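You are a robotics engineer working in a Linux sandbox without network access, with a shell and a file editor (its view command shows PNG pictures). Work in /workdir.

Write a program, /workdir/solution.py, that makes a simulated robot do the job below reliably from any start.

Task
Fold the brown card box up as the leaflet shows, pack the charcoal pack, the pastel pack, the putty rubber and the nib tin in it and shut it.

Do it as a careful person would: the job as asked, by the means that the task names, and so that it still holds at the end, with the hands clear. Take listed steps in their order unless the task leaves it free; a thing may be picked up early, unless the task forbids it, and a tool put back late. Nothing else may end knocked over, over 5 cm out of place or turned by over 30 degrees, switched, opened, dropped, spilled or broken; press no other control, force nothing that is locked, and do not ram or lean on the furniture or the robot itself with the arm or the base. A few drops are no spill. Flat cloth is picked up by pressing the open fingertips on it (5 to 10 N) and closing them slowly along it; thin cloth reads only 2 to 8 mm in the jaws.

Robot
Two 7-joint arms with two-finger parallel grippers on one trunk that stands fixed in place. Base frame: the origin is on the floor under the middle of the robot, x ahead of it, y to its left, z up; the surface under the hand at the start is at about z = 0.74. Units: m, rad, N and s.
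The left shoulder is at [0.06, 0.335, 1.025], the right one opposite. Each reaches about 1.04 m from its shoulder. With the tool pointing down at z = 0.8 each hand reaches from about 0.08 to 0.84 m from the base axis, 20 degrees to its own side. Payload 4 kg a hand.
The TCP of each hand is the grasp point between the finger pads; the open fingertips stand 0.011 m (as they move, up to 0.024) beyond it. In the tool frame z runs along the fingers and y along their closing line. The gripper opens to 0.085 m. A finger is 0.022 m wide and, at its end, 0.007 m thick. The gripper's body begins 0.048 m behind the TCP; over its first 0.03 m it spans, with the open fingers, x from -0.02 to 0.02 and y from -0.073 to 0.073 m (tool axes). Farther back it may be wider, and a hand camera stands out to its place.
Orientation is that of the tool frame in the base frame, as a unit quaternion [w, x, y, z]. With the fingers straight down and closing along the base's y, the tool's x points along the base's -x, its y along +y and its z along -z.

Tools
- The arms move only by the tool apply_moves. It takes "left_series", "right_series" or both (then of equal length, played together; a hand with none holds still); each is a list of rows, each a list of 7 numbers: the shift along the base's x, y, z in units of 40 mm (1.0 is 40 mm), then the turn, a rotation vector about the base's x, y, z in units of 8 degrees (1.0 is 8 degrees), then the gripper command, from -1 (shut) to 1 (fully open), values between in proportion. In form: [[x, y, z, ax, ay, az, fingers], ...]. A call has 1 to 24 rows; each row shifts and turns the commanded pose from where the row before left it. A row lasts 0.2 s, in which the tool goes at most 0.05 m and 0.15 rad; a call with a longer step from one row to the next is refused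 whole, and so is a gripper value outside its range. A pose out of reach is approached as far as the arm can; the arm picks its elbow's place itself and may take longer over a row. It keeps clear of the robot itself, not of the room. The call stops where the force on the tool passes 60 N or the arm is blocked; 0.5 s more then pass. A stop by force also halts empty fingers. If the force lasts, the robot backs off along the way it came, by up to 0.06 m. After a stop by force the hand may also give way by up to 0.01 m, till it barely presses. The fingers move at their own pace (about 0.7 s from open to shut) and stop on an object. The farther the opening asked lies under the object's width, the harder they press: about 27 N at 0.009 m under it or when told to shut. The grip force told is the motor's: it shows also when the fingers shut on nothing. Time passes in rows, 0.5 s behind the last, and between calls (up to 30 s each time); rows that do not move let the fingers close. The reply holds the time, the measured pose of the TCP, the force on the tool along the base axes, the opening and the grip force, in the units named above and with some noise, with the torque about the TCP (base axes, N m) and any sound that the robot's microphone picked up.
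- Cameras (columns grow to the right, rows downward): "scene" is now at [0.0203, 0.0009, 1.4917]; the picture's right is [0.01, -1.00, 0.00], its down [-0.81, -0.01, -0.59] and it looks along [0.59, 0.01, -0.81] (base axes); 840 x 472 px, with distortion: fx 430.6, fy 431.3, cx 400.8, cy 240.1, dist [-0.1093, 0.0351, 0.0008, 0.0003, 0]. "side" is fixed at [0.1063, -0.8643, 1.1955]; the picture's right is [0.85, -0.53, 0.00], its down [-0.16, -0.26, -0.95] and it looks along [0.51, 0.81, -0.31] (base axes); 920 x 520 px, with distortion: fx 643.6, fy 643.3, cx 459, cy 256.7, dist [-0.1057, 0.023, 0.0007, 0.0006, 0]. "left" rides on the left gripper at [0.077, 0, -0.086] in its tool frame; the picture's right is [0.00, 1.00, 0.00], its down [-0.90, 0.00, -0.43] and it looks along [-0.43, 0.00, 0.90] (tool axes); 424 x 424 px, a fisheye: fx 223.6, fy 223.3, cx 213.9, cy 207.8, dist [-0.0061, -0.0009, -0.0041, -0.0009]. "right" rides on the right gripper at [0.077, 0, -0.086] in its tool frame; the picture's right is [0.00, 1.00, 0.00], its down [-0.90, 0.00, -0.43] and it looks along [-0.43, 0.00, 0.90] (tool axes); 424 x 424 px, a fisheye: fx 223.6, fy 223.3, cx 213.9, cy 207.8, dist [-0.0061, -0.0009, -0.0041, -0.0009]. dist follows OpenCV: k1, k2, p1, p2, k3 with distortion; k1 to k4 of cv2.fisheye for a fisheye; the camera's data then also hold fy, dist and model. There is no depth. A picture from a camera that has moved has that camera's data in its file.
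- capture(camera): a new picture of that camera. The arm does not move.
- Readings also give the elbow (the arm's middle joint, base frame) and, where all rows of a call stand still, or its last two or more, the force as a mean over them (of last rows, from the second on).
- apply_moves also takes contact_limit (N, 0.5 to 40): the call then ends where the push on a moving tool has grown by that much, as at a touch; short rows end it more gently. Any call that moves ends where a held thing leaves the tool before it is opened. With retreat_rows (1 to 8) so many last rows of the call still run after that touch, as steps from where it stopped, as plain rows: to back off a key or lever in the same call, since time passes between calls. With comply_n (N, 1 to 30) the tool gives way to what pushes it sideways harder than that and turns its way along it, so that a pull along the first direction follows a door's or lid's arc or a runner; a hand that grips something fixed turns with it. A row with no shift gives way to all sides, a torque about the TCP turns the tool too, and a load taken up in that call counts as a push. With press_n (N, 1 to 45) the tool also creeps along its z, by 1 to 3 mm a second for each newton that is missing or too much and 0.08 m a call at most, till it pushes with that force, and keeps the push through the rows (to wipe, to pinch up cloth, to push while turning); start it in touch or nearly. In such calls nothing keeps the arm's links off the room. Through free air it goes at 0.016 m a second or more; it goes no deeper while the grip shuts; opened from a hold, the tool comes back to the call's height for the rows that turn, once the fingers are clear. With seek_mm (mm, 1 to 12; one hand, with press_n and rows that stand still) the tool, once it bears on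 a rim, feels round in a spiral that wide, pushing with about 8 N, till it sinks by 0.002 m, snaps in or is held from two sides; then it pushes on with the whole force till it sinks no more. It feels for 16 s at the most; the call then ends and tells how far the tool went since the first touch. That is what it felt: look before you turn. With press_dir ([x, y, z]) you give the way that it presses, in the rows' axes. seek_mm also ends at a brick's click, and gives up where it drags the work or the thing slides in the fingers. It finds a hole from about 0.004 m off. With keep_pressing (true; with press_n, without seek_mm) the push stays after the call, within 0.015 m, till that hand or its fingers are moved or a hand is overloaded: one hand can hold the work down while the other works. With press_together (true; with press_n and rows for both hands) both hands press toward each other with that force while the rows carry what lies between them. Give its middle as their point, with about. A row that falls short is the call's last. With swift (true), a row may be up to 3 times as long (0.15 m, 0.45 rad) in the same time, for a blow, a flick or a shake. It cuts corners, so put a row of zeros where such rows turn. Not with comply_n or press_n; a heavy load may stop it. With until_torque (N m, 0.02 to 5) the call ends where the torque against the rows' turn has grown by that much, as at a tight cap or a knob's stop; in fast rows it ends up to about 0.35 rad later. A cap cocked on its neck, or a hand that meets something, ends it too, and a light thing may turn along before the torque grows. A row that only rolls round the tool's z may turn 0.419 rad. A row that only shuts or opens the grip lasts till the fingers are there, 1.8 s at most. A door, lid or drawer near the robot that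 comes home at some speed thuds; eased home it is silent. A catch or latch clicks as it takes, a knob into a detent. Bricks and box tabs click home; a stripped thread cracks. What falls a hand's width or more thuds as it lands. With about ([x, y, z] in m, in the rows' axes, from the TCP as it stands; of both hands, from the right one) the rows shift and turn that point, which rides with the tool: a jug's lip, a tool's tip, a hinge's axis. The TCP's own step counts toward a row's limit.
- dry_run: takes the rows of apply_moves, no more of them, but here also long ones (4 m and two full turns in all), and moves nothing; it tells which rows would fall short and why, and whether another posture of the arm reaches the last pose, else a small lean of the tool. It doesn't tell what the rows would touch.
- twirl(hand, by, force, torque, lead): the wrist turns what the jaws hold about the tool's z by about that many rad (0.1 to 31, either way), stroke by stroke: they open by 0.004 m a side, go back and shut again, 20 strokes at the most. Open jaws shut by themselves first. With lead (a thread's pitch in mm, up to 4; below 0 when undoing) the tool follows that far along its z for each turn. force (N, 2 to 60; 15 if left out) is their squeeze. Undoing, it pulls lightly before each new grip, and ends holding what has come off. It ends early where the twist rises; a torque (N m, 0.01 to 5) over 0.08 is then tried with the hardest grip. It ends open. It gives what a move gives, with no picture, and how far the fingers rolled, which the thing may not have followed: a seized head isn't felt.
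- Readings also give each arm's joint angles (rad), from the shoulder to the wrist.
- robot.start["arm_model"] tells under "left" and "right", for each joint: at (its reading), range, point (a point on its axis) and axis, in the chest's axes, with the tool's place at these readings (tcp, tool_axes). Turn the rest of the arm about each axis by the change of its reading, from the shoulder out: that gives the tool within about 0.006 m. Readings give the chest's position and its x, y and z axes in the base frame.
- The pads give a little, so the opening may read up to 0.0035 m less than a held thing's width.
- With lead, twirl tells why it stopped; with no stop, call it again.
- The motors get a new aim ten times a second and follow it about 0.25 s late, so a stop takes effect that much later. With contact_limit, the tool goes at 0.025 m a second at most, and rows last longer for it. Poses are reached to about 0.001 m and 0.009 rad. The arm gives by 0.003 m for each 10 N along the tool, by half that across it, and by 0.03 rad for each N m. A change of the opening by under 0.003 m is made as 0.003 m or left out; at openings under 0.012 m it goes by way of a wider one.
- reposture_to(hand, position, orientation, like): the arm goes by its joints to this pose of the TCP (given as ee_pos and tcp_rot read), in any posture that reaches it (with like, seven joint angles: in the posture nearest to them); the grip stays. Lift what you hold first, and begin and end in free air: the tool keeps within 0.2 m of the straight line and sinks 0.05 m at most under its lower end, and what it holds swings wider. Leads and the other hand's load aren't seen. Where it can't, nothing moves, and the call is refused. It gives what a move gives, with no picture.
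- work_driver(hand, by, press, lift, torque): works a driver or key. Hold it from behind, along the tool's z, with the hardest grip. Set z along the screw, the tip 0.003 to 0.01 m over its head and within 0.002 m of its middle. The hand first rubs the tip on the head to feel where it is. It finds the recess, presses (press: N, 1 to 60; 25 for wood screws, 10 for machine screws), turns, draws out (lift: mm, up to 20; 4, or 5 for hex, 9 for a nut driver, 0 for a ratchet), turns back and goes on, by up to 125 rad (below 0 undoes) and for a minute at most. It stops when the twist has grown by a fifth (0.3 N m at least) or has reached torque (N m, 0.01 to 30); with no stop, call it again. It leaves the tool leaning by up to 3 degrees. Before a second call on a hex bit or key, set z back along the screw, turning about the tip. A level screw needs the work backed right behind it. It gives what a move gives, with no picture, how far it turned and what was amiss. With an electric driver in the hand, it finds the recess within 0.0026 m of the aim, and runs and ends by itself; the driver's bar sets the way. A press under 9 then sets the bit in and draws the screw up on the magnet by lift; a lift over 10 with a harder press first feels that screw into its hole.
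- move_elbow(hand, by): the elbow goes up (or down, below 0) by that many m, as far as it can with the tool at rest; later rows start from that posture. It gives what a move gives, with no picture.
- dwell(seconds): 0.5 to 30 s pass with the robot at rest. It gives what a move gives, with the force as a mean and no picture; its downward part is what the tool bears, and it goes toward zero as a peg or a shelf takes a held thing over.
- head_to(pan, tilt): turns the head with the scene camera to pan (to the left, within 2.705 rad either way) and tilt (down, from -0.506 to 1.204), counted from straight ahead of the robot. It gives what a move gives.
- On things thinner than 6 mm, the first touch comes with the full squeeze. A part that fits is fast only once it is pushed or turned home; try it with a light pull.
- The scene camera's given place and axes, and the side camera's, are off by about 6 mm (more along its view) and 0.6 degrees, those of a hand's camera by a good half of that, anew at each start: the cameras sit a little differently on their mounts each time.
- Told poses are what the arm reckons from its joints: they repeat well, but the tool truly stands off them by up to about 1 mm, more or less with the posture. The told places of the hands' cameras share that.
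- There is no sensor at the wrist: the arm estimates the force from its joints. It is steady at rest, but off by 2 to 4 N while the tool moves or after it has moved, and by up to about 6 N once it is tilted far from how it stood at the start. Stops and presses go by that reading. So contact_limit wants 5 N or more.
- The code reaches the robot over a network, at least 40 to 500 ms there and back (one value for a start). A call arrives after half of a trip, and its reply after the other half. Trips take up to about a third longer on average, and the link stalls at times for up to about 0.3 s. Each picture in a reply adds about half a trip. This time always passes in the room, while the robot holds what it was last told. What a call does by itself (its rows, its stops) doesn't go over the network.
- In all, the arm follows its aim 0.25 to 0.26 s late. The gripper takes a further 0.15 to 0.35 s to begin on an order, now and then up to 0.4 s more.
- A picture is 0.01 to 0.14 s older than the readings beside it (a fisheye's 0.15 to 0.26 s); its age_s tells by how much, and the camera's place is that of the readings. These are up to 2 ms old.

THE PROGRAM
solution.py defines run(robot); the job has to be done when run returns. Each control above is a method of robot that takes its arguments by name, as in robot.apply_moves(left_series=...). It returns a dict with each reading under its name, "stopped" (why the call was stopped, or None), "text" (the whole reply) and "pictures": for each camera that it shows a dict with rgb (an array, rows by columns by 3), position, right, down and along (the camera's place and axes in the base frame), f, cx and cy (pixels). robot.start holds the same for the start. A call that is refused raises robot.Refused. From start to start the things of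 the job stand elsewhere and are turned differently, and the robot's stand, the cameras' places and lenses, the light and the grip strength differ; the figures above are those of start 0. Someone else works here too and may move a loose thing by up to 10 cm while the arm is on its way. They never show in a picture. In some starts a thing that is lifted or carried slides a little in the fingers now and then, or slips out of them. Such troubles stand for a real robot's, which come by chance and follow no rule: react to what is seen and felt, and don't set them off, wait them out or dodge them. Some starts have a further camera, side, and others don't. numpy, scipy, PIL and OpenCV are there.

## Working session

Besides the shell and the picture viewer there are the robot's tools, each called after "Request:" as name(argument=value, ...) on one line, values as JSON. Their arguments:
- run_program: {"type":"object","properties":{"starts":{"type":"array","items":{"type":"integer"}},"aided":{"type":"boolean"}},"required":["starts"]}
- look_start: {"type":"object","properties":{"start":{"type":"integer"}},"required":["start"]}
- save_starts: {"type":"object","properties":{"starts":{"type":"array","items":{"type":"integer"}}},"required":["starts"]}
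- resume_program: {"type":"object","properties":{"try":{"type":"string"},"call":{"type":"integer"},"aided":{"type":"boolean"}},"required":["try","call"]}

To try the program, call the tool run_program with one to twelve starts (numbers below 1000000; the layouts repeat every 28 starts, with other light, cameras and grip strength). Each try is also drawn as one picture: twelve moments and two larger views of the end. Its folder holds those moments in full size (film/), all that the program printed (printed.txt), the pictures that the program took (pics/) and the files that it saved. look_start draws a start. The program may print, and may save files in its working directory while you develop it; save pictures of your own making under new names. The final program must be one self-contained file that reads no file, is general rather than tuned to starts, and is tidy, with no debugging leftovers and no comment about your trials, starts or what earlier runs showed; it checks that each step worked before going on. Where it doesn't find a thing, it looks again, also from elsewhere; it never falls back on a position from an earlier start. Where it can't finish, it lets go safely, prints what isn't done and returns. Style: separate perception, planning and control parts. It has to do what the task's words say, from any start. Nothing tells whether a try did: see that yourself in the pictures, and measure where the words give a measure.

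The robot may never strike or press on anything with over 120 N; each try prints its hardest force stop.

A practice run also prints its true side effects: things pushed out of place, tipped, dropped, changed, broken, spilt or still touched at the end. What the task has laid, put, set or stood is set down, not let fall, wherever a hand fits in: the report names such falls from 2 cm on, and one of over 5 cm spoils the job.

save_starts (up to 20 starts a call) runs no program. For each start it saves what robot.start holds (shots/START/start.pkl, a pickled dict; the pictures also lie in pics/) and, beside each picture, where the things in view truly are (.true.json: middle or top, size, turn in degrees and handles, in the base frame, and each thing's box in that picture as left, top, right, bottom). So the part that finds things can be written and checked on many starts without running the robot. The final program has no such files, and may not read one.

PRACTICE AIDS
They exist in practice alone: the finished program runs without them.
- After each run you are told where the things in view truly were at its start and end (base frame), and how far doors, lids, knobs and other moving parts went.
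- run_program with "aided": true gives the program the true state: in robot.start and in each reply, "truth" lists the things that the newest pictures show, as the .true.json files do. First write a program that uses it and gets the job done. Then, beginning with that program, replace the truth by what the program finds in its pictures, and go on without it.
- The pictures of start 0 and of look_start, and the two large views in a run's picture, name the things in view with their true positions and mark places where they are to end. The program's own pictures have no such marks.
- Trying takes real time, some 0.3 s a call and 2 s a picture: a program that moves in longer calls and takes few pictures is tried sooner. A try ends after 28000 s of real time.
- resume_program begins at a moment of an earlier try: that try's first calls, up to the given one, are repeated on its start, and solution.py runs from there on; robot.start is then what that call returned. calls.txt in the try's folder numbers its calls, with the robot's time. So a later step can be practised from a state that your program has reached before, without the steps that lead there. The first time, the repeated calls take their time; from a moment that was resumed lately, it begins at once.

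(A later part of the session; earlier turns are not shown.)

```bash
cd /workdir && cat src/1_model.py src/2_perception.py
```

```text
"""Fold the card box as its leaflet shows, pack the four goods and shut the lid.

Lengths are in mm and angles in degrees. The table frame is the robot's base frame
lowered onto the table top. The box frame has its origin under the middle of the
box's floor, x to the box's right and y toward its lid.
"""
from itertools import product
from math import dist
from typing import NamedTuple

import cv2
import numpy as np
from scipy import ndimage
from scipy.optimize import least_squares
from scipy.spatial import KDTree
from scipy.spatial.transform import Rotation

HANDS = ("left", "right")
OTHER = {"left": "right", "right": "left"}
SIGN = {"left": -1, "right": 1}
TABLE = np.array([0.0, 0.0, 740.0])
UP = np.array([0.0, 0.0, 1.0])


class Trouble(Exception):
    """A step did not go as planned."""


class Slip(Trouble):
    """What a hand held has left it."""


# ---------------------------------------------------------------------------
# Geometry and the model of the box
# ---------------------------------------------------------------------------

def sin(degrees):
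    return np.sin(np.radians(degrees))


def cos(degrees):
    return np.cos(np.radians(degrees))


def heading(degrees):
    return np.array([cos(degrees), sin(degrees)])


def wrap(degrees, period=360):
    return (degrees + period / 2) % period - period / 2


def unit(vector):
    vector = np.asarray(vector, float)
    return vector / np.maximum(np.linalg.norm(vector, axis=-1, keepdims=True), 1e-9)


def turning(vector):
    """The matrix of a rotation vector given in degrees."""
    return Rotation.from_rotvec(np.radians(vector)).as_matrix()


class Place(NamedTuple):
    """Where a thing lies on the table."""
    x: float
    y: float
    yaw: float

    def rotation(self):
        return turning(UP * self.yaw)

    def to_table(self, points):
        return np.asarray(points) @ self.rotation().T + (self.x, self.y, 0)

    def to_own(self, points):
        return (np.asarray(points) - (self.x, self.y, 0)) @ self.rotation()


def apart(first, second):
    """How far two places of the box differ, at its rim."""
    return np.hypot(first.x - second.x, first.y - second.y) + 2 * abs(wrap(first.yaw - second.yaw))


CARD = 3.0
HALF_WIDTH = 91.5
HALF_DEPTH = 76.6
WALL = 47.0
LID = 142.9


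class Panel(NamedTuple):
    """A panel of the flat blank; it folds up about a line through `hinge`."""
    parent: str
    hinge: tuple
    outward: tuple
    outline: list


def blank_panels():
    def band(half, y, far_half, far_y):
        return [(-half, y), (half, y), (far_half, far_y), (-far_half, far_y)]

    panels = {
        "floor": Panel("", (0, 0), (0, 1), band(91.5, -76.6, 91.5, 76.6)),
        "front wall": Panel("floor", (0, -76.6), (0, -1), band(91.5, -76.6, 91.5, -123.5)),
        "wall top": Panel("front wall", (0, -123.5), (0, -1), band(88, -123.5, 88, -130.4)),
        "inner wall": Panel("wall top", (0, -130.4), (0, -1), band(88, -130.4, 87, -177.5)),
        "back wall": Panel("floor", (0, 76.6), (0, 1), band(91.5, 76.6, 91.5, 123.6)),
        "lid": Panel("back wall", (0, 123.6), (0, 1), band(87, 123.6, 87, 266.5)),
        "lid flap": Panel("lid", (0, 266.5), (0, 1), band(81, 266.5, 72, 304)),
    }
    pairs = {
        "side": Panel("floor", (91.5, 0), (1, 0),
                      [(91.5, -73.2), (138.8, -73.2), (138.8, 73.2), (91.5, 73.2)]),
        "back ear": Panel("side", (116, 73.2), (0, 1),
                          [(94, 73.2), (138, 73.2), (138, 108), (128, 126.4), (94, 126.4)]),
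        "front ear": Panel("side", (116, -73.2), (0, -1),
                           [(94, -73.2), (138, -73.2), (138, -114), (128, -131.6), (94, -131.6)]),
        "lid wing": Panel("lid", (87, 200), (1, 0),
                          [(87, 128.5), (100, 135.5), (110, 145), (119, 157.5), (126, 172),
                           (126, 246), (87, 259)]),
    }
    for side, sign in SIGN.items():
        for name, panel in pairs.items():
            mirror = np.array([sign, 1])
            parent = f"{side} side" if panel.parent == "side" else panel.parent
            panels[f"{side} {name}"] = Panel(parent, *(mirror * part for part in panel[1:]))
    return {name: Panel(p.parent, *(np.array(part, float) for part in p[1:]))
            for name, p in panels.items()}


PANELS = blank_panels()
FLAT = {name: 0.0 for name in PANELS if name != "floor"}


class Box(NamedTuple):
    """The state of the box. Tipped, it lies on back wall and lid with its tray raised."""
    place: Place
    angles: dict
    tipped: bool = False

    def folded(self, angles):
        return self._replace(angles={**self.angles, **angles})

    def frames(self):
        """For each panel, the 4 x 4 map from the flat blank to the box frame."""
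        frames = {"floor": np.eye(4)}
        for name, angle in self.angles.items():
            panel = PANELS[name]
            pivot = np.r_[panel.hinge, CARD / 2]
            fold = np.eye(4)
            fold[:3, :3] = turning(np.array([panel.outward[1], -panel.outward[0], 0]) * angle)
            fold[:3, 3] = pivot - fold[:3, :3] @ pivot
            frames[name] = frames[panel.parent] @ fold
        if self.tipped:
            ground = np.linalg.inv(frames["back wall"])
            frames = {name: ground @ frame for name, frame in frames.items()}
        return frames

    def faces(self, height=CARD / 2):
        """For each panel, its corners in the box frame."""
        return {name: PANELS[name].outline @ frame[:3, :2].T + frame[:3, 2] * height + frame[:3, 3]
                for name, frame in self.frames().items()}

    def rim_points(self, count=4):
        """So many points along each panel edge, in the box frame."""
        return np.vstack([np.linspace(face, np.roll(face, 1, 0), count, endpoint=False).reshape(-1, 3)
                          for face in self.faces().values()])


class Lie(NamedTuple):
    """How a good lies: the rectangle round it seen from above, its top's height and the way it faces."""
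    place: Place
    length: float
    width: float
    top: float
    normal: np.ndarray = UP

    def is_flat(self):
        return self.normal[2] > 0.9


class Good(NamedTuple):
    """A thing to pack: its size, its look and its seat in the box frame."""
    length: float
    width: float
    height: float
    colour: str
    seat: tuple
    round: bool = False

    def distance(self, place, points):
        """How far the points are beside the good when it lies at that place; below zero over it."""
        own = np.abs(place.to_own(points)[..., :2])
        if self.round:
            return np.linalg.norm(own, axis=-1) - self.width / 2
        return (own - (self.length / 2, self.width / 2)).max(-1)

    def corners(self):
        """Its corners about its middle; a round good counts as twelve-sided."""
        rim = heading(np.arange(0, 360, 30)).T if self.round else product((-1, 1), (-1, 1))
        return np.array([(x, y, z) for x, y in rim for z in (-1, 1)]) * self[:3] / 2

    def flat_at(self, place):
        return Lie(place, self.length, self.width, self.height + CARD)


GOODS = {
    "charcoal pack": Good(100, 30, 18, "black", (0, 4)),
    "pastel pack": Good(78, 42, 18, "red", (-50, 4)),
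    "putty rubber": Good(42, 32, 17, "blue", (48, -22)),
    "nib tin": Good(43, 43, 18, "cream", (50, 30), round=True),
}
# ---------------------------------------------------------------------------
# Perception: pictures and the table
# ---------------------------------------------------------------------------

class Picture:
    """A camera picture. `mount` corrects the camera's told pose: a shift and a turn in its own axes."""

    def __init__(self, camera, shot, robot_balls, mount):
        self.camera = camera
        self.shot = shot
        self.robot_balls = robot_balls
        self.mount = mount
        self.rgb = shot["rgb"].astype(np.float32)
        self.balance(np.ones(3))

    def balance(self, grey):
        """Scale the colours so that the table is grey; card is then what is warm."""
        self.rgb = self.rgb * (np.mean(grey) / grey).astype(np.float32)
        self.warmth = self.rgb[..., 0] - self.rgb[..., 2]
        self.light = self.rgb.mean(-1) + 10

    def pose(self, mount=None):
        mount = self.mount if mount is None else mount
        axes = np.array([self.shot[axis] for axis in ("right", "down", "along")])
        axes = turning(mount[3:]) @ Rotation.from_matrix(axes).as_matrix()
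        return np.array(self.shot["position"]) * 1000 - TABLE + mount[:3] @ axes, axes

    def project(self, points):
        origin, axes = self.pose()
        x, y, z = np.moveaxis((points - origin) @ axes.T, -1, 0)
        k = self.shot["dist"]
        if self.shot["model"] == "fisheye":
            radius = np.hypot(x, y) + 1e-9
            angle = np.arctan2(radius, z)
            scale = angle * np.polyval([*k[::-1], 1], angle ** 2) / radius
            u, v = x * scale, y * scale
        else:
            x, y = x / np.maximum(z, 1), y / np.maximum(z, 1)
            square = x * x + y * y
            scale = np.polyval([k[4], k[1], k[0], 1], square)
            u = x * scale + 2 * k[2] * x * y + k[3] * (square + 2 * x * x)
            v = y * scale + 2 * k[3] * x * y + k[2] * (square + 2 * y * y)
        return np.stack([self.shot["f"] * u + self.shot["cx"], self.shot["fy"] * v + self.shot["cy"]], -1)

    def sample(self, image, points):
        """The image's values at a two-dimensional array of points in space."""
        return cv2.remap(image, self.project(points).astype(np.float32), None, cv2.INTER_CUBIC,
                         borderMode=cv2.BORDER_REPLICATE)

    def shows(self, points):
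        """Whether the points are in the picture and not behind the robot."""
        pixels = self.project(points)
        shown = ((pixels > 4) & (pixels < np.array(self.rgb.shape[1::-1]) - 5)).all(-1)
        origin = self.pose()[0]
        centres, radii = self.robot_balls[:, :3] - origin, self.robot_balls[:, 3]
        ahead = unit(points - origin) @ centres.T
        along = np.clip(ahead, 0, np.linalg.norm(points - origin, axis=-1, keepdims=True))
        return shown & ((centres ** 2).sum(1) - (2 * ahead - along) * along > radii ** 2).all(-1)


CELL = 4.0
GRID = np.stack([*np.mgrid[60:1000:CELL, -560:720:CELL], np.zeros((235, 320))], -1)


def cells(points):
    return (points[..., :2] - GRID[0, 0, :2]) / CELL


def table_colour(picture):
    """The commonest dull colour in the middle of the table."""
    points = GRID[65:165, 60:270]
    colours = picture.sample(picture.rgb, points)[picture.shows(points)]
    colours = colours[(colours.min(1) > 50) & (colours.max(1) < 245)]
    saturation = 1 - colours.min(1) / colours.max(1)
    return np.median(colours[saturation < np.percentile(saturation, 20) + 0.08], axis=0)


def card_mask(rgb):
    red, green, blue = np.moveaxis(rgb + 1, -1, 0)
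    return (red > 1.3 * blue) & (red < 3 * blue) & (red > 1.1 * green) & (green > 1.08 * blue) & (red > 45)


def shadow_of(box, origin):
    """The cells of the table that the box hides from a camera at `origin`."""
    mask = np.zeros(GRID.shape[:2], np.uint8)
    for face in box.faces().values():
        corners = box.place.to_table(face)
        corners = origin + (corners - origin) * origin[2] / (origin[2] - corners[:, 2:])
        cv2.fillPoly(mask, [np.round(cells(corners)[:, ::-1] * 16).astype(np.int32)], 1, shift=4)
    return mask > 0


def spread(mask, distance):
    return ndimage.distance_transform_edt(~mask) * CELL <= distance


def hulls(mask, least):
    """The convex hulls of the mask's patches that have at least so many cells."""
    filled = np.zeros(mask.shape, np.uint8)
    for contour in cv2.findContours(mask.astype(np.uint8), cv2.RETR_EXTERNAL, cv2.CHAIN_APPROX_SIMPLE)[0]:
        if cv2.contourArea(contour) >= least:
            cv2.fillConvexPoly(filled, cv2.convexHull(contour), 1)
    return filled > 0


class Site:
    """What else stands on the table: low things, tall white ones and the front edge."""

    HEIGHTS = (35, 280)

    def __init__(self, picture, box):
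        rgb = np.maximum(picture.sample(picture.rgb, GRID), 1)
        hidden = ~picture.shows(GRID)
        under_box = spread(shadow_of(box, picture.pose()[0]), 12)
        slope = np.max([ndimage.gaussian_gradient_magnitude(np.log(rgb[..., c]), 1) for c in range(3)], 0)
        dull = ndimage.gaussian_filter(1 - rgb.min(-1) / rgb.max(-1), 1) < 0.2
        patches, _ = ndimage.label(ndimage.binary_opening((slope < 0.035) & dull & ~hidden))
        beside_box = patches[spread(under_box, 12) & (patches > 0)]
        table = np.isin(patches, np.flatnonzero(np.bincount(beside_box) > 15))
        table &= np.isin(patches, np.flatnonzero(np.bincount(patches.ravel()) > 1500))
        self.front = np.percentile(GRID[np.argmax(table[:, 70:270], axis=0), 0, 0], 25) - 6
        taken = ~(spread(table, 6) | under_box | hidden) & (GRID[..., 0] > self.front + 12)
        taken = ndimage.binary_opening(taken, iterations=2)
        white = taken & dull & (rgb.mean(-1) > 1.2 * np.median(rgb[table]))
        sheets, _ = ndimage.label(hulls(spread(ndimage.binary_opening(white, np.ones((3, 3))), 8), 600))
        # What stands tall hides the table far behind it.
        tall = spread(np.isin(sheets, sheets[(GRID[..., 0] > 880) & (sheets > 0)]), 4) & taken
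        self.distances = [(ndimage.distance_transform_edt(~mask) - ndimage.distance_transform_edt(mask)) * CELL
                          if mask.any() else np.full(mask.shape, 1e3) for mask in (taken, tall)]

    def clearance(self, points):
        """How far the points are from those things; below zero inside them."""
        index = np.moveaxis(cells(points), -1, 0)
        gaps = []
        for distances, height in zip(self.distances, self.HEIGHTS):
            beside = ndimage.map_coordinates(distances, index, order=1, mode="nearest")
            above = points[..., 2] - height
            gaps.append(np.where((beside > 0) & (above > 0), np.hypot(beside, above), np.maximum(beside, above)))
        return np.minimum(*gaps)


# ---------------------------------------------------------------------------
# Perception: the box
# ---------------------------------------------------------------------------

def search_box(picture, box):
    """The place where the box's outline best matches the card-coloured part of the table."""
    evidence = np.where(card_mask(picture.sample(picture.rgb, GRID)), 1.0, -1.0) * picture.shows(GRID)
    evidence = evidence.astype(np.float32)
    origin = picture.pose()[0]
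    place = box.place
    for yaws in (np.arange(-180, 180, 5.0), np.arange(-6, 7, 1.5)):
        matches = []
        anchor = np.clip(np.round(cells(np.array(place))), 50, np.array(GRID.shape[:2]) - 50).astype(int)
        x, y = GRID[tuple(anchor)][:2]
        for yaw in place.yaw + yaws:
            inside = shadow_of(box._replace(place=Place(x, y, yaw)), origin)
            template = inside - 1.0 * (ndimage.binary_dilation(inside, iterations=4) & ~inside)
< truncated lines 372-417 >
..., :3, 3])


def on_panels(frames, panels, vectors, shifted=True):
    rotations, shifts = frames
    return np.einsum("nij,nj->ni", rotations[panels], vectors) + shifts[panels] * shifted


def card_on_rays(frames, origin, points):
    """For each panel and point, how far before the point the ray from the camera meets that panel."""
    rotations, shifts = frames
    eyes, rays = (origin - shifts)[:, None] @ rotations, (points - origin) @ rotations
    share = (CARD / 2 - eyes[..., 2]) / (rays[..., 2] + 1e-9)
    spots = eyes[..., :2] + share[..., None] * rays[..., :2]
    inside = (spots @ BOUNDS[:, :2] + BOUNDS[:, 2:] < 1).all(-1) & (share > 0)
    return np.where(inside, (1 - share) * np.linalg.norm(points - origin, axis=1), -np.inf)


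class Edges:
    """The box's edges that a picture should show, and how the picture changes across them."""

    def __init__(self, picture, box):
        frames = panel_frames(box)
        origin = picture.pose()[0]
        along = on_panels(frames, EDGE_PANEL, EDGE_ALONG, False)
        across = unit(np.cross(along, on_panels(frames, EDGE_PANEL, EDGE_POINT) - origin))
        across *= np.sign(np.sum(across * on_panels(frames, EDGE_PANEL, EDGE_OUT, False), 1))[:, None]
        local = EDGE_POINT + UP * np.sign(np.sum(across * frames[0][EDGE_PANEL, :, 2], 1))[:, None] * CARD / 2
        points = on_panels(frames, EDGE_PANEL, local)
        pixel = np.linalg.norm(points - origin, axis=1) / picture.shot["f"]
        covering = card_on_rays(frames, origin, points)
        covering[EDGE_PANEL, np.arange(len(points))] = -np.inf
        outer = card_on_rays(frames, origin, points + across * (2.5 * pixel)[:, None]).max(0) == -np.inf
        sharp = np.array([np.inf, *box.angles.values()])[EDGE_HINGE] > 60
        seen = (covering.max(0) < 3) & picture.shows(points) & (outer | sharp)
        self.picture = picture
        self.outer, self.panels, self.local, self.points = outer[seen], EDGE_PANEL[seen], local[seen], points[seen]
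        self.along, self.across, self.pixel = along[seen], across[seen], pixel[seen]

    def profiles(self, image, offsets):
        """The image across each edge, at offsets in pixels, averaged a little along the edge."""
        steps = (self.across * self.pixel[:, None])[:, None] * offsets[:, None]
        return np.mean([self.picture.sample(image, (self.points + self.along * shift)[:, None] + steps)
                        for shift in (-2, 0, 2)], axis=0)

    def support(self):
        """For each edge point, from -1 where the picture shows no such edge to 1 where it shows it well."""
        if not len(self.points):
            return np.zeros(0)
        offsets = np.arange(-3.0, 4)
        warmth, light = (self.profiles(image, offsets) for image in (self.picture.warmth, self.picture.light))
        steps = np.where(self.outer[:, None], -np.diff(warmth), abs(np.diff(light))) / light.mean(1)[:, None]
        return 2 * np.tanh(np.maximum(steps @ (0.1, 0.5, 1, 1, 0.5, 0.1), 0) / 0.25) - 1

    def sightings(self, reach):
        """The outer edge points found within `reach` pixels: panel, point and the normal of their plane of sight."""
        offsets = np.arange(-reach - 2, reach + 2.1, 0.5)
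        warmth = self.profiles(self.picture.warmth, offsets)
        drop = -ndimage.gaussian_filter1d(warmth, 1.6, order=1, mode="nearest") * 2
        best = np.argmax(drop[:, 4:-4] * np.exp(-0.3 * (offsets[4:-4] / reach) ** 2), axis=1) + 4
        left, peak, right = (drop[np.arange(len(best)), best + step] for step in (-1, 0, 1))
        found = self.outer & (peak > 6) & (peak >= left) & (peak >= right)
        offset = offsets[best] + 0.25 * (left - right) / np.minimum(left - 2 * peak + right, -1e-6)
        origin, axes = self.picture.pose()
        spots = self.points + self.across * (offset * self.pixel)[:, None]
        normals = unit(np.cross(self.along, spots - origin)) @ axes.T / self.pixel[:, None]
        return self.panels[found], self.local[found], normals[found]


def fit_place(pictures, box, calibrate=False, reaches=(6, 4, 3, 2, 2)):
    """Move the box, and perhaps the cameras on their mounts, until its outline matches the pictures."""
    cameras = sorted({picture.camera for picture in pictures}) if calibrate else []
    mounts = {picture.camera: picture.mount for picture in pictures}
    expected = np.r_[box.place, np.zeros(6 * len(cameras))]
    doubt = np.r_[50, 50, 20, [4, 4, 4, 0.4, 0.4, 0.4] * len(cameras)]
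    state = expected.copy()

    def unpack(values):
        return box._replace(place=Place(*values[:3])), {**mounts, **dict(zip(cameras, values[3:].reshape(-1, 6)))}

    def misfit(values, sightings):
        trial, trial_mounts = unpack(values)
        frames = panel_frames(trial)
        parts = [np.zeros(0)]
        for picture, panels, local, normals in sightings:
            origin, axes = picture.pose(trial_mounts[picture.camera])
            parts.append(np.sum((on_panels(frames, panels, local) - origin) @ axes.T * normals, 1))
        return np.concatenate(parts)

    for reach in reaches:
        sightings = [(picture, *edges.sightings(reach)) for picture in pictures
                     for edges in [Edges(picture, unpack(state)[0])] if edges.outer.any()]
        errors = misfit(state, sightings)
        slopes = np.column_stack([(misfit(state + nudge, sightings) - errors) / 0.01
                                  for nudge in np.eye(len(state)) * 0.01])
        change = np.zeros(len(state))
        for _ in range(8):
            weights = 1 / (1 + ((errors + slopes @ change) / (reach / 4)) ** 2)
            change = np.linalg.solve(slopes.T * weights @ slopes + np.diag(doubt ** -2.0),
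                                     (expected - state) / doubt ** 2 - slopes.T * weights @ errors)
        state += change
        for picture in pictures:
            picture.mount = unpack(state)[1][picture.camera]
    return unpack(state)[0]


def support(pictures, box):
    return np.concatenate([Edges(picture, box).support() for picture in pictures])


def likeliest(pictures, boxes):
    return max(boxes, key=lambda box: support(pictures, box).sum())


def borne_out(pictures, box, least=0.0):
    votes = support(pictures, box)
    return len(votes) > 40 and votes.mean() > least


def fit_hinges(pictures, box, hinges, offsets):
    for name in hinges:
        angles = box.angles[name] + offsets
        box = likeliest(pictures, [box.folded({name: angle}) for angle in angles if -18 < angle < 125])
    return box


def stances(box):
    """With its back wall creased and its lid open, the box rests on its floor or on its lid."""
    either = box.angles["back wall"] > 10 and box.angles["lid"] < 20
    return [box._replace(tipped=tipped) for tipped in (False, True)[:1 + either]]


# Hinges that move together are also fitted from the states in which they tend to rest.
RESTING = {
    "front wall": [{"front wall": 46, "wall top": 7, "inner wall": 31},
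                   {"front wall": 52, "wall top": 25, "inner wall": 65},
                   {"front wall": 90, "wall top": 82, "inner wall": 98}],
    "back wall": [{"back wall": 33, "lid": 0}],
    "lid": [{"back wall": 48, "lid": 44}, {"back wall": 87, "lid": 92, "lid flap": 87}],
}


def fit_box(pictures, box, hinges):
    """The state of the box that best explains the pictures, the first of which is from the head."""
    def refined(trial, span):
        trial = fit_hinges(pictures, fit_place(pictures, trial), hinges, np.arange(-span, span + 1, 3))
        return fit_hinges(pictures, fit_place(pictures, trial), hinges, np.arange(-8, 9))

    states = [(box, 141)] + [(box.folded(angles), 12) for name in hinges for angles in RESTING.get(name, ())]
    guesses = [(guess, span) for state, span in states for guess in stances(state)]
    fits = [refined(guess, span) for guess, span in guesses]
    if not borne_out(pictures, likeliest(pictures, fits), 0.3):
        fits += [refined(search_box(pictures[0], guess), span) for guess, span in guesses]
    return likeliest(pictures, fits)


# ---------------------------------------------------------------------------
# Perception: the goods
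# ---------------------------------------------------------------------------

class Patch:
    """A square of a picture as it falls on a level plane: its edges and its colours."""

    def __init__(self, picture, site, middle, span, cell, height):
        steps = np.arange(-span, span + cell, cell)
        self.points = np.stack([*np.meshgrid(middle[0] + steps, middle[1] + steps, indexing="ij"),
                                np.full((len(steps),) * 2, height)], -1)
        self.cell = cell
        self.origin = picture.pose()[0]
        self.rgb = np.maximum(picture.sample(picture.rgb, self.points), 1)
        self.shown = (picture.shows(self.points) & (self.points[..., 0] > site.front)
                      & (site.clearance(self.points + UP * 60) > 0))
        slopes = sum(part * ndimage.gaussian_filter(np.log(self.rgb + 15), (1, 1, 0), order=order)
                     for part, order in ((1, (1, 0, 0)), (1j, (0, 1, 0))))
        # Squaring doubles an edge's direction, so dark-to-light and light-to-dark count alike.
        self.edges = (slopes ** 2).sum(-1) / ((abs(slopes) ** 2).sum(-1) + 3 * 0.025 ** 2) * self.shown

    def coloured(self, colour):
        """Where the patch has this colour; brightness is judged against its median."""
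        red, green, blue = np.moveaxis(self.rgb, -1, 0)
        light = self.rgb.mean(-1) / np.median(self.rgb.mean(-1))
        dull = self.rgb.min(-1) > 0.65 * self.rgb.max(-1) - 8
        return self.shown & {"black": dull & (light < 0.6),
                             "red": red > 1.55 * np.maximum(green, blue),
                             "blue": (blue > 1.35 * red) & (blue > 1.1 * green),
                             "cream": dull & (light > 1.05),
                             "metal": dull & (light > 0.6)}[colour]

    def silhouette_scores(self, colour, solids):
        """For solids given by their corners, how well their silhouettes match the edges and that colour mask."""
        rays = solids - self.origin
        corner = self.points[0, 0] - self.origin
        spots = (rays[..., :2] * corner[2] / rays[..., 2:] - corner[:2]) / self.cell
        outline = np.take_along_axis(spots @ (1, 1j), (spots @ heading(np.arange(0, 361, 15))).argmax(1), 1)
        sides = np.diff(outline)
        rim = outline[:, :-1, None] + sides[..., None] * np.linspace(0.1, 0.9, 5)
        middle = outline.mean(1)[:, None, None]
        weights = abs(sides) / abs(sides).sum(1, keepdims=True)

        def along(image, places):
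            rows, columns = (np.clip(np.round(part), 0, len(image) - 1).astype(int)
                             for part in (places.real, places.imag))
            return image[rows, columns].mean(-1) * weights

        edged = -(along(self.edges, rim) * np.exp(-2j * np.angle(sides))).real.sum(1)
        filled = along(colour, middle + 0.8 * (rim - middle)).sum(1)
        return edged * np.minimum(filled / 0.4, 1) + 0.4 * filled


def search_good(picture, site, good, middle, span, cell):
    """The best match of a flat good's colour, outline and lettering within `span` of `middle`: (score, place)."""
    patch = Patch(picture, site, middle, span, cell, good.height + 6.0)
    colour = patch.coloured(good.colour)
    green = np.log(patch.rgb[..., 1] + 15)
    marks = abs(green - ndimage.median_filter(green, int(6 / cell) * 2 + 1)) > 0.1

    def matched(image, template):
        return cv2.filter2D(image.astype(np.float32), -1, template.astype(np.float32),
                            borderType=cv2.BORDER_CONSTANT)

    half = int((good.length / 2 + 20) / cell)
    offsets = np.stack([*np.mgrid[-half:half + 1, -half:half + 1], np.zeros((2 * half + 1,) * 2)], -1) * cell
    matches = []
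    for yaw in (0,) if good.round else range(0, 180, int(4 * cell)):
        distance = good.distance(Place(0, 0, yaw), offsets)
        normal = np.gradient(distance, axis=0) + 1j * np.gradient(distance, axis=1)
        outline = np.exp(-(distance / (cell + 0.5)) ** 2) * normal ** 2
        outline /= abs(outline).sum()
        inside, ring = distance < -1, (distance > 3) & (distance < 14)
        filled = matched(colour, inside / inside.sum())
        scores = matched(patch.edges.real, outline.real) + matched(patch.edges.imag, outline.imag)
        lettering = matched(marks, (distance < -7) / (distance < -7).sum())
        scores *= np.minimum(filled / 0.4, 1)
        scores += 0.4 * (filled - matched(colour, ring / ring.sum()) * (not good.round))
        scores *= np.clip(lettering / 0.2, 0.3, 1)
        best = np.unravel_index(scores.argmax(), scores.shape)
        matches.append((float(scores[best]), Place(*patch.points[best][:2], yaw)))
    return max(matches)


def fit_good(pictures, site, good, middle):
    """The best match of a good that may lie any way near `middle`, seen from several sides: (score, lie).

    A trial is a row of x, y, the height of the good's lowest corner and three Euler angles.
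    """
    patches = [Patch(picture, site, middle, 190, 1.5, 20.0) for picture in pictures]
    colours = [patch.coloured("metal" if good.round else good.colour) for patch in patches]
    chance = np.random.default_rng(0)

    def solids(trials):
        rots = Rotation.from_euler("ZYX", trials[:, 3:], degrees=True).as_matrix()
        corners = good.corners() @ rots.transpose(0, 2, 1)
        return corners + (trials[:, :3] - UP * corners[..., 2:].min(1))[:, None], rots

    def scores(trials):
        corners, _ = solids(trials)
        return np.mean([patch.silhouette_scores(colour, corners) for patch, colour in zip(patches, colours)], 0)

    trials = chance.uniform((-100, -100, 0, -180, -90, -90), (100, 100, 50, 180, 90, 90), (30000, 6))
    trials[:, :2] += middle
    for column, usual, share in ((2, CARD, 0.8), (4, 90, 0.5), (4, 0, 0.5), (5, 90, 0.7), (5, 0, 0.6)):
        trials[chance.random(len(trials)) < share, column] = usual
    trials = trials[np.argsort(np.concatenate([scores(part) for part in np.split(trials, 10)]))[-80:]]
    for noise in np.geomspace(7, 0.7, 20):
        nudges = chance.normal(size=(len(trials), 25, 6)) * (chance.random((len(trials), 25, 6)) < 0.6)
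        nudges[:, 0] = 0
        variants = trials[:, None] + nudges * (1, 1, 0.7, 2.5, 2.5, 2.5) * noise
        variants[..., 2] = np.maximum(variants[..., 2], 0)
        matches = scores(variants.reshape(-1, 6)).reshape(len(trials), -1)
        trials = variants[np.arange(len(trials)), matches.argmax(1)]
    corners, rot = (part[matches.max(1).argmax()] for part in solids(trials))
    (x, y), (length, width), yaw = cv2.minAreaRect(corners[:, :2].astype(np.float32))
    return matches.max(), Lie(Place(x, y, wrap(yaw + 90 * (width > length), 180)), max(length, width),
                              min(length, width), corners[:, 2].max(), rot[:, 2] * np.copysign(1, rot[2, 2]))
```

```bash
cd /workdir && cat src/4_control.py src/5_job.py
```

```text
# ---------------------------------------------------------------------------
# Control
# ---------------------------------------------------------------------------

PARKING = {"left": np.array([400.0, 410, 250]), "right": np.array([390.0, -340, 250])}


class Arms:
    """Plays routines on the two arms and keeps track of their commanded poses."""

    def __init__(self, robot):
        self.robot = robot
        self.reading = dict(robot.start)
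        self.kinematics = {hand: Kinematics(robot.start, hand) for hand in HANDS}
        self.rest = {hand: self.kinematics[hand].posture([Aim(PARKING[hand], turning((0, 180, 0)), 0)])[0]
                     for hand in HANDS}
        self.aim = {hand: self.measured(hand) for hand in HANDS}
        self.parked = set()
        self.pressing = set()
        self.heard = ""

    def measured(self, hand):
        rot = Rotation.from_quat(np.roll(self.reading[f"{hand}_tcp_rot"], -1)).as_matrix()
        return Aim(np.array(self.reading[f"{hand}_ee_pos"]) * 1000 - TABLE, rot,
                   min(self.reading[f"{hand}_width"] * 1000, FULL_WIDTH))

    def force(self, hand):
        return np.array(self.reading[f"{hand}_contact_force"])

    def call(self, control, **arguments):
        try:
            reply = getattr(self.robot, control)(**arguments)
        except self.robot.Refused as refusal:
            raise Trouble(f"{control} was refused: {refusal}") from refusal
        self.reading.update(reply)
        self.heard += str(reply.get("heard") or "")
        if reply.get("stopped"):
            for hand in HANDS:
                self.resync(hand)
        return reply

    def resync(self, hand):
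        self.aim[hand] = self.measured(hand)._replace(width=self.aim[hand].width)

    def rows_toward(self, targets, step):
        """Rows that take the hands to their targets together."""
        legs = {}
        for hand, target in targets.items():
            now = self.aim[hand]
            legs[hand] = (target.pos - now.pos, Rotation.from_matrix(target.rot @ now.rot.T).as_rotvec(),
                          target.width - now.width)
        count = max(max(np.linalg.norm(shift) / step, np.linalg.norm(turn) / min(0.13, 0.005 * step + 0.02),
                        abs(opening) / 10) for shift, turn, opening in legs.values())
        count = max(1, int(np.ceil(count - 1e-6)))
        return {hand: [[*(shift / count / 40), *(np.degrees(turn) / count / 8),
                        (self.aim[hand].width + opening * row / count) / FULL_WIDTH * 2 - 1]
                       for row in range(1, count + 1)]
                for hand, (shift, turn, opening) in legs.items()}

    def move(self, ways, step=45, still=0, holding=False, **options):
        """Take the hands through their aims.

        The robot also stops where open fingers come off card; unless `holding`, the move then goes on.
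        """
        rows, waypoint = {hand: [] for hand in ways}, []
        for index, targets in enumerate(zip(*ways.values())):
            for hand, leg in self.rows_toward(dict(zip(ways, targets)), step).items():
                rows[hand] += leg
            waypoint += [index] * len(leg)
            self.aim.update(zip(ways, targets))
        for hand in ways:
            rows[hand] += [[0] * 6 + rows[hand][-1][6:]] * still
        waypoint += waypoint[-1:] * still
        self.parked -= set(ways)
        self.pressing -= set(ways)
        for first in range(0, len(waypoint), 24):
            series = {f"{hand}_series": np.array(rows[hand][first:first + 24], float).round(6).tolist()
                      for hand in ways}
            stopped = self.call("apply_moves", **series, **options)["stopped"]
            if not stopped:
                continue
            if "held thing" in stopped and holding:
                raise Slip("it slipped out of the fingers")
            if "held thing" not in stopped or options:
                raise Trouble(stopped)
            row = int("".join(filter(str.isdigit, stopped.split("row")[1].split()[0])))
            done = waypoint[min(first + row, len(waypoint)) - 1]
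            return self.move({hand: aims[done:] for hand, aims in ways.items()}, step, still)

    def press(self, hand, force):
        self.move({hand: [self.aim[hand]]}, still=4, press_n=force, press_dir=[0, 0, -1],
                  keep_pressing=True, comply_n=2)
        self.resync(hand)
        self.pressing.add(hand)
        if self.force(hand)[2] < force / 2:
            raise Trouble(f"the {hand} hand found nothing to press on")

    def feel(self, hand, target, holding=False):
        """Go slowly toward the target until the hand touches something; the height of the fingertips there."""
        try:
            self.move({hand: [target]}, step=2.5, holding=holding, contact_limit=7)
        except Slip:
            raise
        except Trouble:
            pos, rot, width = self.measured(hand)
            return (pos + rot[:, 2] * finger_length(width))[2]
        raise Trouble(f"the {hand} hand felt nothing under it")

    def holds(self, hand):
        return self.measured(hand).width > self.aim[hand].width + 1.5

    def parking_aim(self, hand, roll, width):
        joints = np.r_[self.rest[hand][:6], roll]
        return Aim(PARKING[hand], self.kinematics[hand].forward(joints)[1], width), joints

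    def overhead(self, hand, target):
        """The target raised to the parking height, or as high as the arm reaches there."""
        wrist = target.pos - target.rot[:, 2] * WRIST_BEHIND_TCP - SHOULDER[hand]
        room = np.sqrt(max((REACH[1] - 15) ** 2 - wrist[:2] @ wrist[:2], 0)) - wrist[2]
        return target.moved(UP * max(0, min(room, PARKING[hand][2] - 30 - target.pos[2])))

    def park(self, *hands):
        """Take the hands straight up and then out of the way."""
        for hand in hands:
            if hand not in self.parked:
                roll = self.reading[f"{hand}_joint angles"][6]
                parking, _ = self.parking_aim(hand, np.clip(roll, -2.6, 2.6), self.aim[hand].width)
                self.move({hand: [self.overhead(hand, self.aim[hand]), parking]})
                self.parked.add(hand)

    def fly(self, hand, aims):
        """Go by the parking place to the first aim, in a posture that suits all of them."""
        self.park(hand)
        posture, _ = self.kinematics[hand].posture(aims)
        parking, joints = self.parking_aim(hand, posture[6], self.aim[hand].width)
        goal = dict(hand=hand, position=((parking.pos + TABLE) / 1000).tolist(), like=joints.tolist(),
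                    orientation=np.roll(Rotation.from_matrix(parking.rot).as_quat(), 1).tolist())
        if all(self.call("reposture_to", **goal)["stopped"] for _ in range(3)):
            raise Trouble(f"the {hand} arm could not change its posture")
        self.aim[hand] = parking
        self.move({hand: [self.overhead(hand, aims[0]), aims[0]]}, still=1)

    def check(self, hand, limit):
        """The hand must have arrived, without being pushed harder than the limit."""
        force = np.linalg.norm(self.force(hand))
        miss = np.linalg.norm(self.measured(hand).pos - self.aim[hand].pos)
        if force > limit or miss > 6 + force:
            self.move({hand: [self.measured(hand)._replace(width=self.aim[hand].width)]})
            raise Trouble(f"the {hand} hand is {miss:.0f} mm off its aim and feels {force:.0f} N")

    def check_grip(self, hand, before):
        """The jaws must have met something of the right size; else they go back to the opening before."""
        if not 1.5 < self.measured(hand).width - self.aim[hand].width < 14:
            if before == self.aim[hand].width:
                raise Slip("it slipped out of the fingers")
            self.move({hand: [self.aim[hand]._replace(width=before)]}, still=2)
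            raise Trouble(f"the {hand} hand closed and missed it")

    def play(self, stroke, later=()):
        """Play a stroke given in the table frame; a flight picks a posture that suits the later ones."""
        hand = next(iter(stroke.ways))
        opening = self.aim[hand].width
        if stroke.press:
            return self.press(hand, stroke.press)
        if stroke.fly:
            self.fly(hand, aims_of([stroke, *later], hand))
            if any(self.force(holder)[2] < 6 for holder in self.pressing):
                raise Trouble("the box is no longer held down")
        elif stroke.guard:
            self.move(stroke.ways, step=5, contact_limit=stroke.limit - 5)
        else:
            self.move(stroke.ways, stroke.step, stroke.still, stroke.holds)
        for hand in stroke.ways:
            self.check(hand, stroke.limit)
        if stroke.holds:
            self.check_grip(hand, opening)
        if stroke.pause:
            self.call("dwell", seconds=stroke.pause)

    def balls(self, camera):
        """Balls that cover what this camera may see of the robot."""
        balls = [finger_balls(self.measured(hand)) if hand == camera else
                 arm_balls(hand, self.measured(hand), np.array(self.reading[f"{hand}_elbow"]) * 1000 - TABLE)
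                 for hand in HANDS]
        return np.vstack(balls) + (0, 0, 0, 5)

    def let_go(self):
        """Open what is pinched and park, the pressing hand last."""
        for hand in sorted(HANDS, key=lambda hand: hand in self.pressing) * 2:
            try:
                if hand not in self.parked and self.holds(hand):
                    width = min(self.measured(hand).width + 50, FULL_WIDTH)
                    self.move({hand: [self.aim[hand]._replace(width=width)]}, still=2)
                self.park(hand)
            except Trouble as trouble:
                print(f"Taking the {hand} hand away: {trouble}.")


class Eyes:
    """Takes the pictures and keeps the cameras' corrections."""

    def __init__(self, arms):
        self.arms = arms
        self.mounts = {camera: np.zeros(6) for camera in ("scene", *HANDS)}
        self.greys = {}

    def picture(self, camera):
        shot = self.arms.call("capture", camera=camera)["pictures"][camera]
        picture = Picture(camera, shot, self.arms.balls(camera), self.mounts[camera])
        if camera not in self.greys:
            self.greys[camera] = table_colour(picture)
        picture.balance(self.greys[camera])
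        return picture

    def view(self, hand, spot, camera=180):
        """A picture from a hand camera above the spot."""
        self.arms.park(OTHER[hand])
        self.arms.fly(hand, [viewing(hand, spot, camera)])
        picture = self.picture(hand)
        self.arms.park(hand)
        return picture

    def overview(self):
        self.arms.park(*HANDS)
        return self.picture("scene")

    def survey(self):
        """Find the flat blank, and calibrate all cameras on it."""
        self.arms.park(*HANDS)
        self.arms.call("head_to", pan=0.15, tilt=0.95)
        for _ in range(3):
            first = self.overview()
            box = search_box(first, Box(Place(500, 200, 0), FLAT))
            middle = box.place.to_table((0, 50, 0))
            pictures = [first] + [self.view(hand, middle, camera) for hand in HANDS
                                  for camera in (180, 90 * SIGN[hand], 0)]
            pictures.append(self.overview())
            box = fit_place(pictures, box, calibrate=True, reaches=(14, 10, 6, 4, 3, 2, 2))
            if borne_out(pictures, box, 0.1):
                self.mounts = {picture.camera: picture.mount for picture in pictures}
                return box, Site(pictures[-1], box)
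        raise Trouble("the flat box was not found")

    def look(self, box, hinges):
        """Find the box anew with the hands out of the way, and measure these hinges."""
        for hand in HANDS:
            scene = self.overview()
            faces = box.faces()
            middle = np.mean([faces[PANELS[name].parent].mean(0) for name in hinges or ["back wall"]], 0)
            pictures = [scene, self.view(hand, box.place.to_table(middle))]
            box = fit_box(pictures, box, hinges)
            if borne_out(pictures, box):
                return box, Site(scene, box)
            hinges = list(FLAT)
        raise Trouble("the box is no longer recognised")

    def glance(self, hand, box):
        """The box as seen from a hand that hovers over it; it has to be about where it was."""
        pictures = [self.picture("scene"), self.picture(hand)]
        seen = likeliest(pictures, [fit_place(pictures, guess) for guess in stances(box)])
        if apart(seen.place, box.place) > 15 or not borne_out(pictures, seen):
            raise Trouble("the box is not where it was")
        return seen

    def examine(self, good, site, spot):
        """The best match of a good near the spot, seen from the head and from four sides."""
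        views = (("right", (0, -170), 180), ("right", (0, 0), 180), ("right", (120, 0), 0), ("left", (0, 170), 180))
        pictures = [self.view(hand, spot + shift, camera) for hand, shift, camera in views]
        return fit_good([self.overview(), *pictures], site, good, spot)

    def find(self, good, site, last, upset):
        """How a good lies, or None. If it is `upset` or not plain to see, it is searched for from its `last` spot."""
        score, place = search_good(self.overview(), site, good, (500, 0), 480, 2.5)
        if score > 0.65 and not upset:
            return good.flat_at(place)
        first = [place[:2]] if last is None else [last, place[:2]]
        others = sorted(product((340, 520, 700), (-360, -180, 0, 180)), key=lambda spot: dist(spot, first[0]))
        matches = []
        for spot in first + others:
            matches.append(self.examine(good, site, np.array(spot)))
            if matches[-1][0] > 0.8:
                break
        score, lie = max(matches, key=lambda match: match[0])
        return lie if score > 0.7 else None

    def below_hand(self, goods, site, middle):
        """The places of those of the goods that the hovering right hand sees."""
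        picture = self.picture("right")
        matches = {good: search_good(picture, site, good, middle, 150, 1.25) for good in goods}
        return {good: place for good, (score, place) in matches.items() if score > 0.5}
# ---------------------------------------------------------------------------
# The job
# ---------------------------------------------------------------------------

ATTEMPTS = 6


class Job:
    """The leaflet's steps in their order; each is checked, and repeated until it holds."""

    def __init__(self, robot):
        self.arms = Arms(robot)
        self.eyes = Eyes(self.arms)
        self.box = self.site = self.station = None
        self.lies = {}
        self.last_spots = {}
        self.upset = set()
        self.stowed = set()

    def angle(self, hinge):
        return self.box.angles[hinge]

    def look(self, *hinges):
        self.box, self.site = self.eyes.look(self.box, hinges)

    def work(self, routine):
        """Play a routine on the box; each hand checks the box's place before it goes down."""
        for index in range(len(routine)):
            stroke, *later = placed(routine[index:], self.box.place)
            self.arms.play(stroke, later)
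            if stroke.fly:
                self.box = self.eyes.glance(next(iter(stroke.ways)), self.box)

    def achieve(self, goal, done, action, *hinges):
        """Act and look until the goal is seen to hold; a box that has strayed is first slid back."""
        for _ in range(ATTEMPTS):
            if done():
                return
            try:
                if self.station and apart(self.box.place, self.station) > 40:
                    self.slide()
                else:
                    action()
            except Trouble as trouble:
                print(f"Trying to {goal}: {trouble}.")
            self.arms.let_go()
            self.look(*hinges)
        if not done():
            raise Trouble(f"could not {goal}")

    def slide(self):
        """Take the box by a wall, set it upright if it is tipped and slide it to its station."""
        upright = self.box._replace(tipped=False)
        path = slide_path(self.site, upright, self.station)
        grip = min(grips_for(self.box), key=lambda grip: self.arms.kinematics["left"].posture(
            [grip(22, 0).at(place) for place in path])[1])
        self.work((righting(self.angle("back wall")) if self.box.tipped else pinching(grip)) + sliding(grip, path))
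        self.box = upright._replace(place=self.station)

    def make_room(self, routine, usual, turns, *hinges):
        """Bring the box to a station where the routine has room."""
        self.station = best_place(self.site, self.box._replace(tipped=False), routine, usual, turns)
        self.achieve("slide the box", lambda: apart(self.box.place, self.station) < 12 and not self.box.tipped,
                     self.slide, *hinges)

    def raise_side(self, side, hand, hold, **options):
        name = f"{side} side"
        self.work(hold + creasing(hand, name, 150, start=self.angle(name), **options))
        self.box = self.box.folded({name: 86, f"{side} back ear": -11, f"{side} front ear": -11})

    def raise_side_at_station(self, side):
        self.raise_side(side, side, side_hold(side, 32), camera=-SIGN[side])

    def raise_sides(self):
        hinges = [f"{side} side" for side in HANDS]

        def lying():
            return [side for side in HANDS if self.angle(f"{side} side") < 75]

        def raise_first():
            *stance, options = best_stance(self.site, self.box)
            self.raise_side(*stance, **options)

        self.achieve("raise a side", lambda: len(lying()) < 2, raise_first, *hinges)
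        self.make_room(side_poses(), Place(455, 205, -90), (0, -10, 10, 20), *hinges)
        self.achieve("raise both sides", lambda: not lying(), lambda: self.raise_side_at_station(lying()[0]), *hinges)

    def fold_ears(self):
        def open_ends(side):
            return [end for end, name in ((1, "back"), (-1, "front")) if self.angle(f"{side} {name} ear") < 84]

        def unfinished():
            return [side for side in HANDS if open_ends(side) or self.angle(f"{side} side") < 80]

        def fold():
            side = unfinished()[0]
            if self.angle(f"{side} side") < 75 and len(open_ends(side)) == 2:
                self.raise_side_at_station(side)
            else:
                self.work(side_hold(side, 15, 40) + ear_folding(side, open_ends(side)))
                self.box = self.box.folded({f"{side} back ear": 94, f"{side} front ear": 94})

        self.achieve("fold the four ears in", lambda: not unfinished(), fold,
                     *(f"{side} {part}" for part in ("side", "back ear", "front ear") for side in HANDS))

    def lock_front(self):
        def fold():
            self.work(front_folding(self.box))
            self.arms.heard = ""
            for depth in (0, 2, 4, 6, 8):
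                if self.arms.heard.count("click") < 2 and self.arms.force("left")[2] < 48:
                    self.work(tab_pressing(depth))
            self.work(front_leaving())

        self.make_room(front_folding(self.box), Place(420, 250, -10), (0, 10, 20, -15, -30))
        self.achieve("lock the front wall", lambda: self.angle("front wall") > 82, fold, "front wall", "inner wall")

    def fold_back_wall(self):
        tipping = back_hold() + tray_tipping()
        creases = [stroke for name in LID_CREASES for stroke in lid_creasing(name)]
        self.make_room(tipping + creases, Place(400, 210, -90), (0, -10, 10, 20))
        self.achieve("fold the back wall", lambda: self.angle("back wall") > 25, lambda: self.work(tipping),
                     "back wall")

    def fold_lid_flaps(self):
        for name, least in (("lid flap", 42), ("left lid wing", 87), ("right lid wing", 87)):
            self.achieve(f"fold the {name} in", lambda: self.angle(name) > least,
                         lambda: self.work(lid_creasing(name, self.angle(name))), name)

    def pick(self, good):
        """Take up a good where it was found; returns the grasp."""
        lie = self.lies[good]
        first = best_grasp(self.site, self.box, good, lie, [])
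        self.arms.fly("right", [first.pose(HOVERING, WIDE), *first.carried(seat_of(good, self.box))])
        others = self.eyes.below_hand(GOODS.values(), self.site, lie.place)
        place = others.pop(good, None)
        if place and dist(place[:2], lie.place[:2]) < 40 and good not in self.upset:
            lie = good.flat_at(place)
        elif good not in self.upset:
            self.upset.add(good)
            raise Trouble("it does not lie as it was seen")
        grasp = best_grasp(self.site, self.box, good, lie, others.items())
        way = grasp._replace(place=first.place).toward(grasp.place, HOVERING, WIDE)
        self.arms.move({"right": way + [grasp.pose(max(lie.top, WALL) + 8, grasp.play)]}, step=25)
        grasp = grasp._replace(foot=self.arms.feel("right", grasp.pose(-12, grasp.play)))
        for stroke in lifting(grasp):
            self.arms.play(stroke)
        return grasp

    def carry(self, grasp, goal):
        self.arms.play(Stroke({"right": grasp.carried(goal)}, step=25, still=2, holds=True))
        return grasp._replace(place=goal)

    def set_down(self, good, grasp, highest=np.inf):
        """Lower the good until it stands, with the fingertips below `highest`, and let go."""
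        height = self.arms.feel("right", grasp.pose(-5, SQUEEZE), holding=True)
        if height > highest:
            raise Trouble("something is in its way")
        self.last_spots[good] = grasp.place[:2]
        for stroke in releasing(grasp, height):
            self.arms.play(stroke)

    def lay_aside(self, good, grasp):
        """Lay the held good flat on a free part of the table."""
        rest = best_rest(self.site, self.box, self.lies[good], grasp)
        self.carry(grasp, rest.place)
        self.set_down(good, self.carry(rest, rest.place))

    def put_in(self, good, grasp):
        """Set the held good on its seat; if that cannot be, it is laid aside."""
        try:
            grasp = self.carry(grasp, seat_of(good, self.box))
            self.box = self.eyes.glance("right", self.box)
            grasp = self.carry(grasp, seat_of(good, self.box))
            self.set_down(good, grasp, grasp.foot + 28)
        except Trouble as trouble:
            if not isinstance(trouble, Slip) and self.arms.holds("right"):
                self.lay_aside(good, grasp)
            raise
        self.stowed.add(good)
        self.upset.discard(good)

    def stow(self, good):
        lie = self.lies[good]
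        if lies_clear(good, lie, self.box):
            # It fell into the box: it is set down anew, but may stay if the fingers find no room.
            self.stowed.add(good)
        try:
            grasp = self.pick(good)
            (self.put_in if fits_as_it_lies(good, lie, grasp) else self.lay_aside)(good, grasp)
        except Slip:
            self.upset.add(good)
            self.last_spots[good] = self.arms.measured("right").pos[:2]
            raise

    def packed(self, name):
        good = GOODS[name]
        lie = self.lies[good] = self.eyes.find(good, self.site, self.last_spots.get(good), good in self.upset)
        if lie is None:
            if good in self.stowed:
                return True
            raise Trouble(f"the {name} was not found")
        self.last_spots[good] = lie.place[:2]
        return good in self.stowed and lies_clear(good, lie, self.box)

    def pack(self):
        routine = packing_poses() + shutting(self.angle("back wall"))
        self.make_room(routine, Place(410, 180, 0), (0, -10, 10), "back wall")
        for name in [*GOODS] * 2:
            self.achieve(f"pack the {name}", lambda: self.packed(name), lambda: self.stow(GOODS[name]))

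    def shut(self):
        def close():
            self.work(lid_pressing() if self.angle("lid") > 75 else shutting(self.angle("back wall")))

        self.achieve("shut the lid", lambda: self.angle("back wall") + self.angle("lid") > 174, close,
                     "back wall", "lid")

    def survey(self):
        self.box, self.site = self.eyes.survey()

    def steps(self):
        return [("find the blank", self.survey),
                ("raise the sides", self.raise_sides),
                ("fold the ears in", self.fold_ears),
                ("lock the front wall", self.lock_front),
                ("fold the back wall", self.fold_back_wall),
                ("fold the lid's flap and wings", self.fold_lid_flaps),
                ("pack the goods", self.pack),
                ("shut the lid", self.shut)]


def run(robot):
    job = Job(robot)
    remaining = job.steps()
    try:
        while remaining:
            remaining[0][1]()
            remaining.pop(0)
        print("The box is folded, packed and shut.")
    except Exception as error:
        print(f"Stopped: {error}. Not done: {', '.join(name for name, _ in remaining)}.")
    job.arms.let_go()
```

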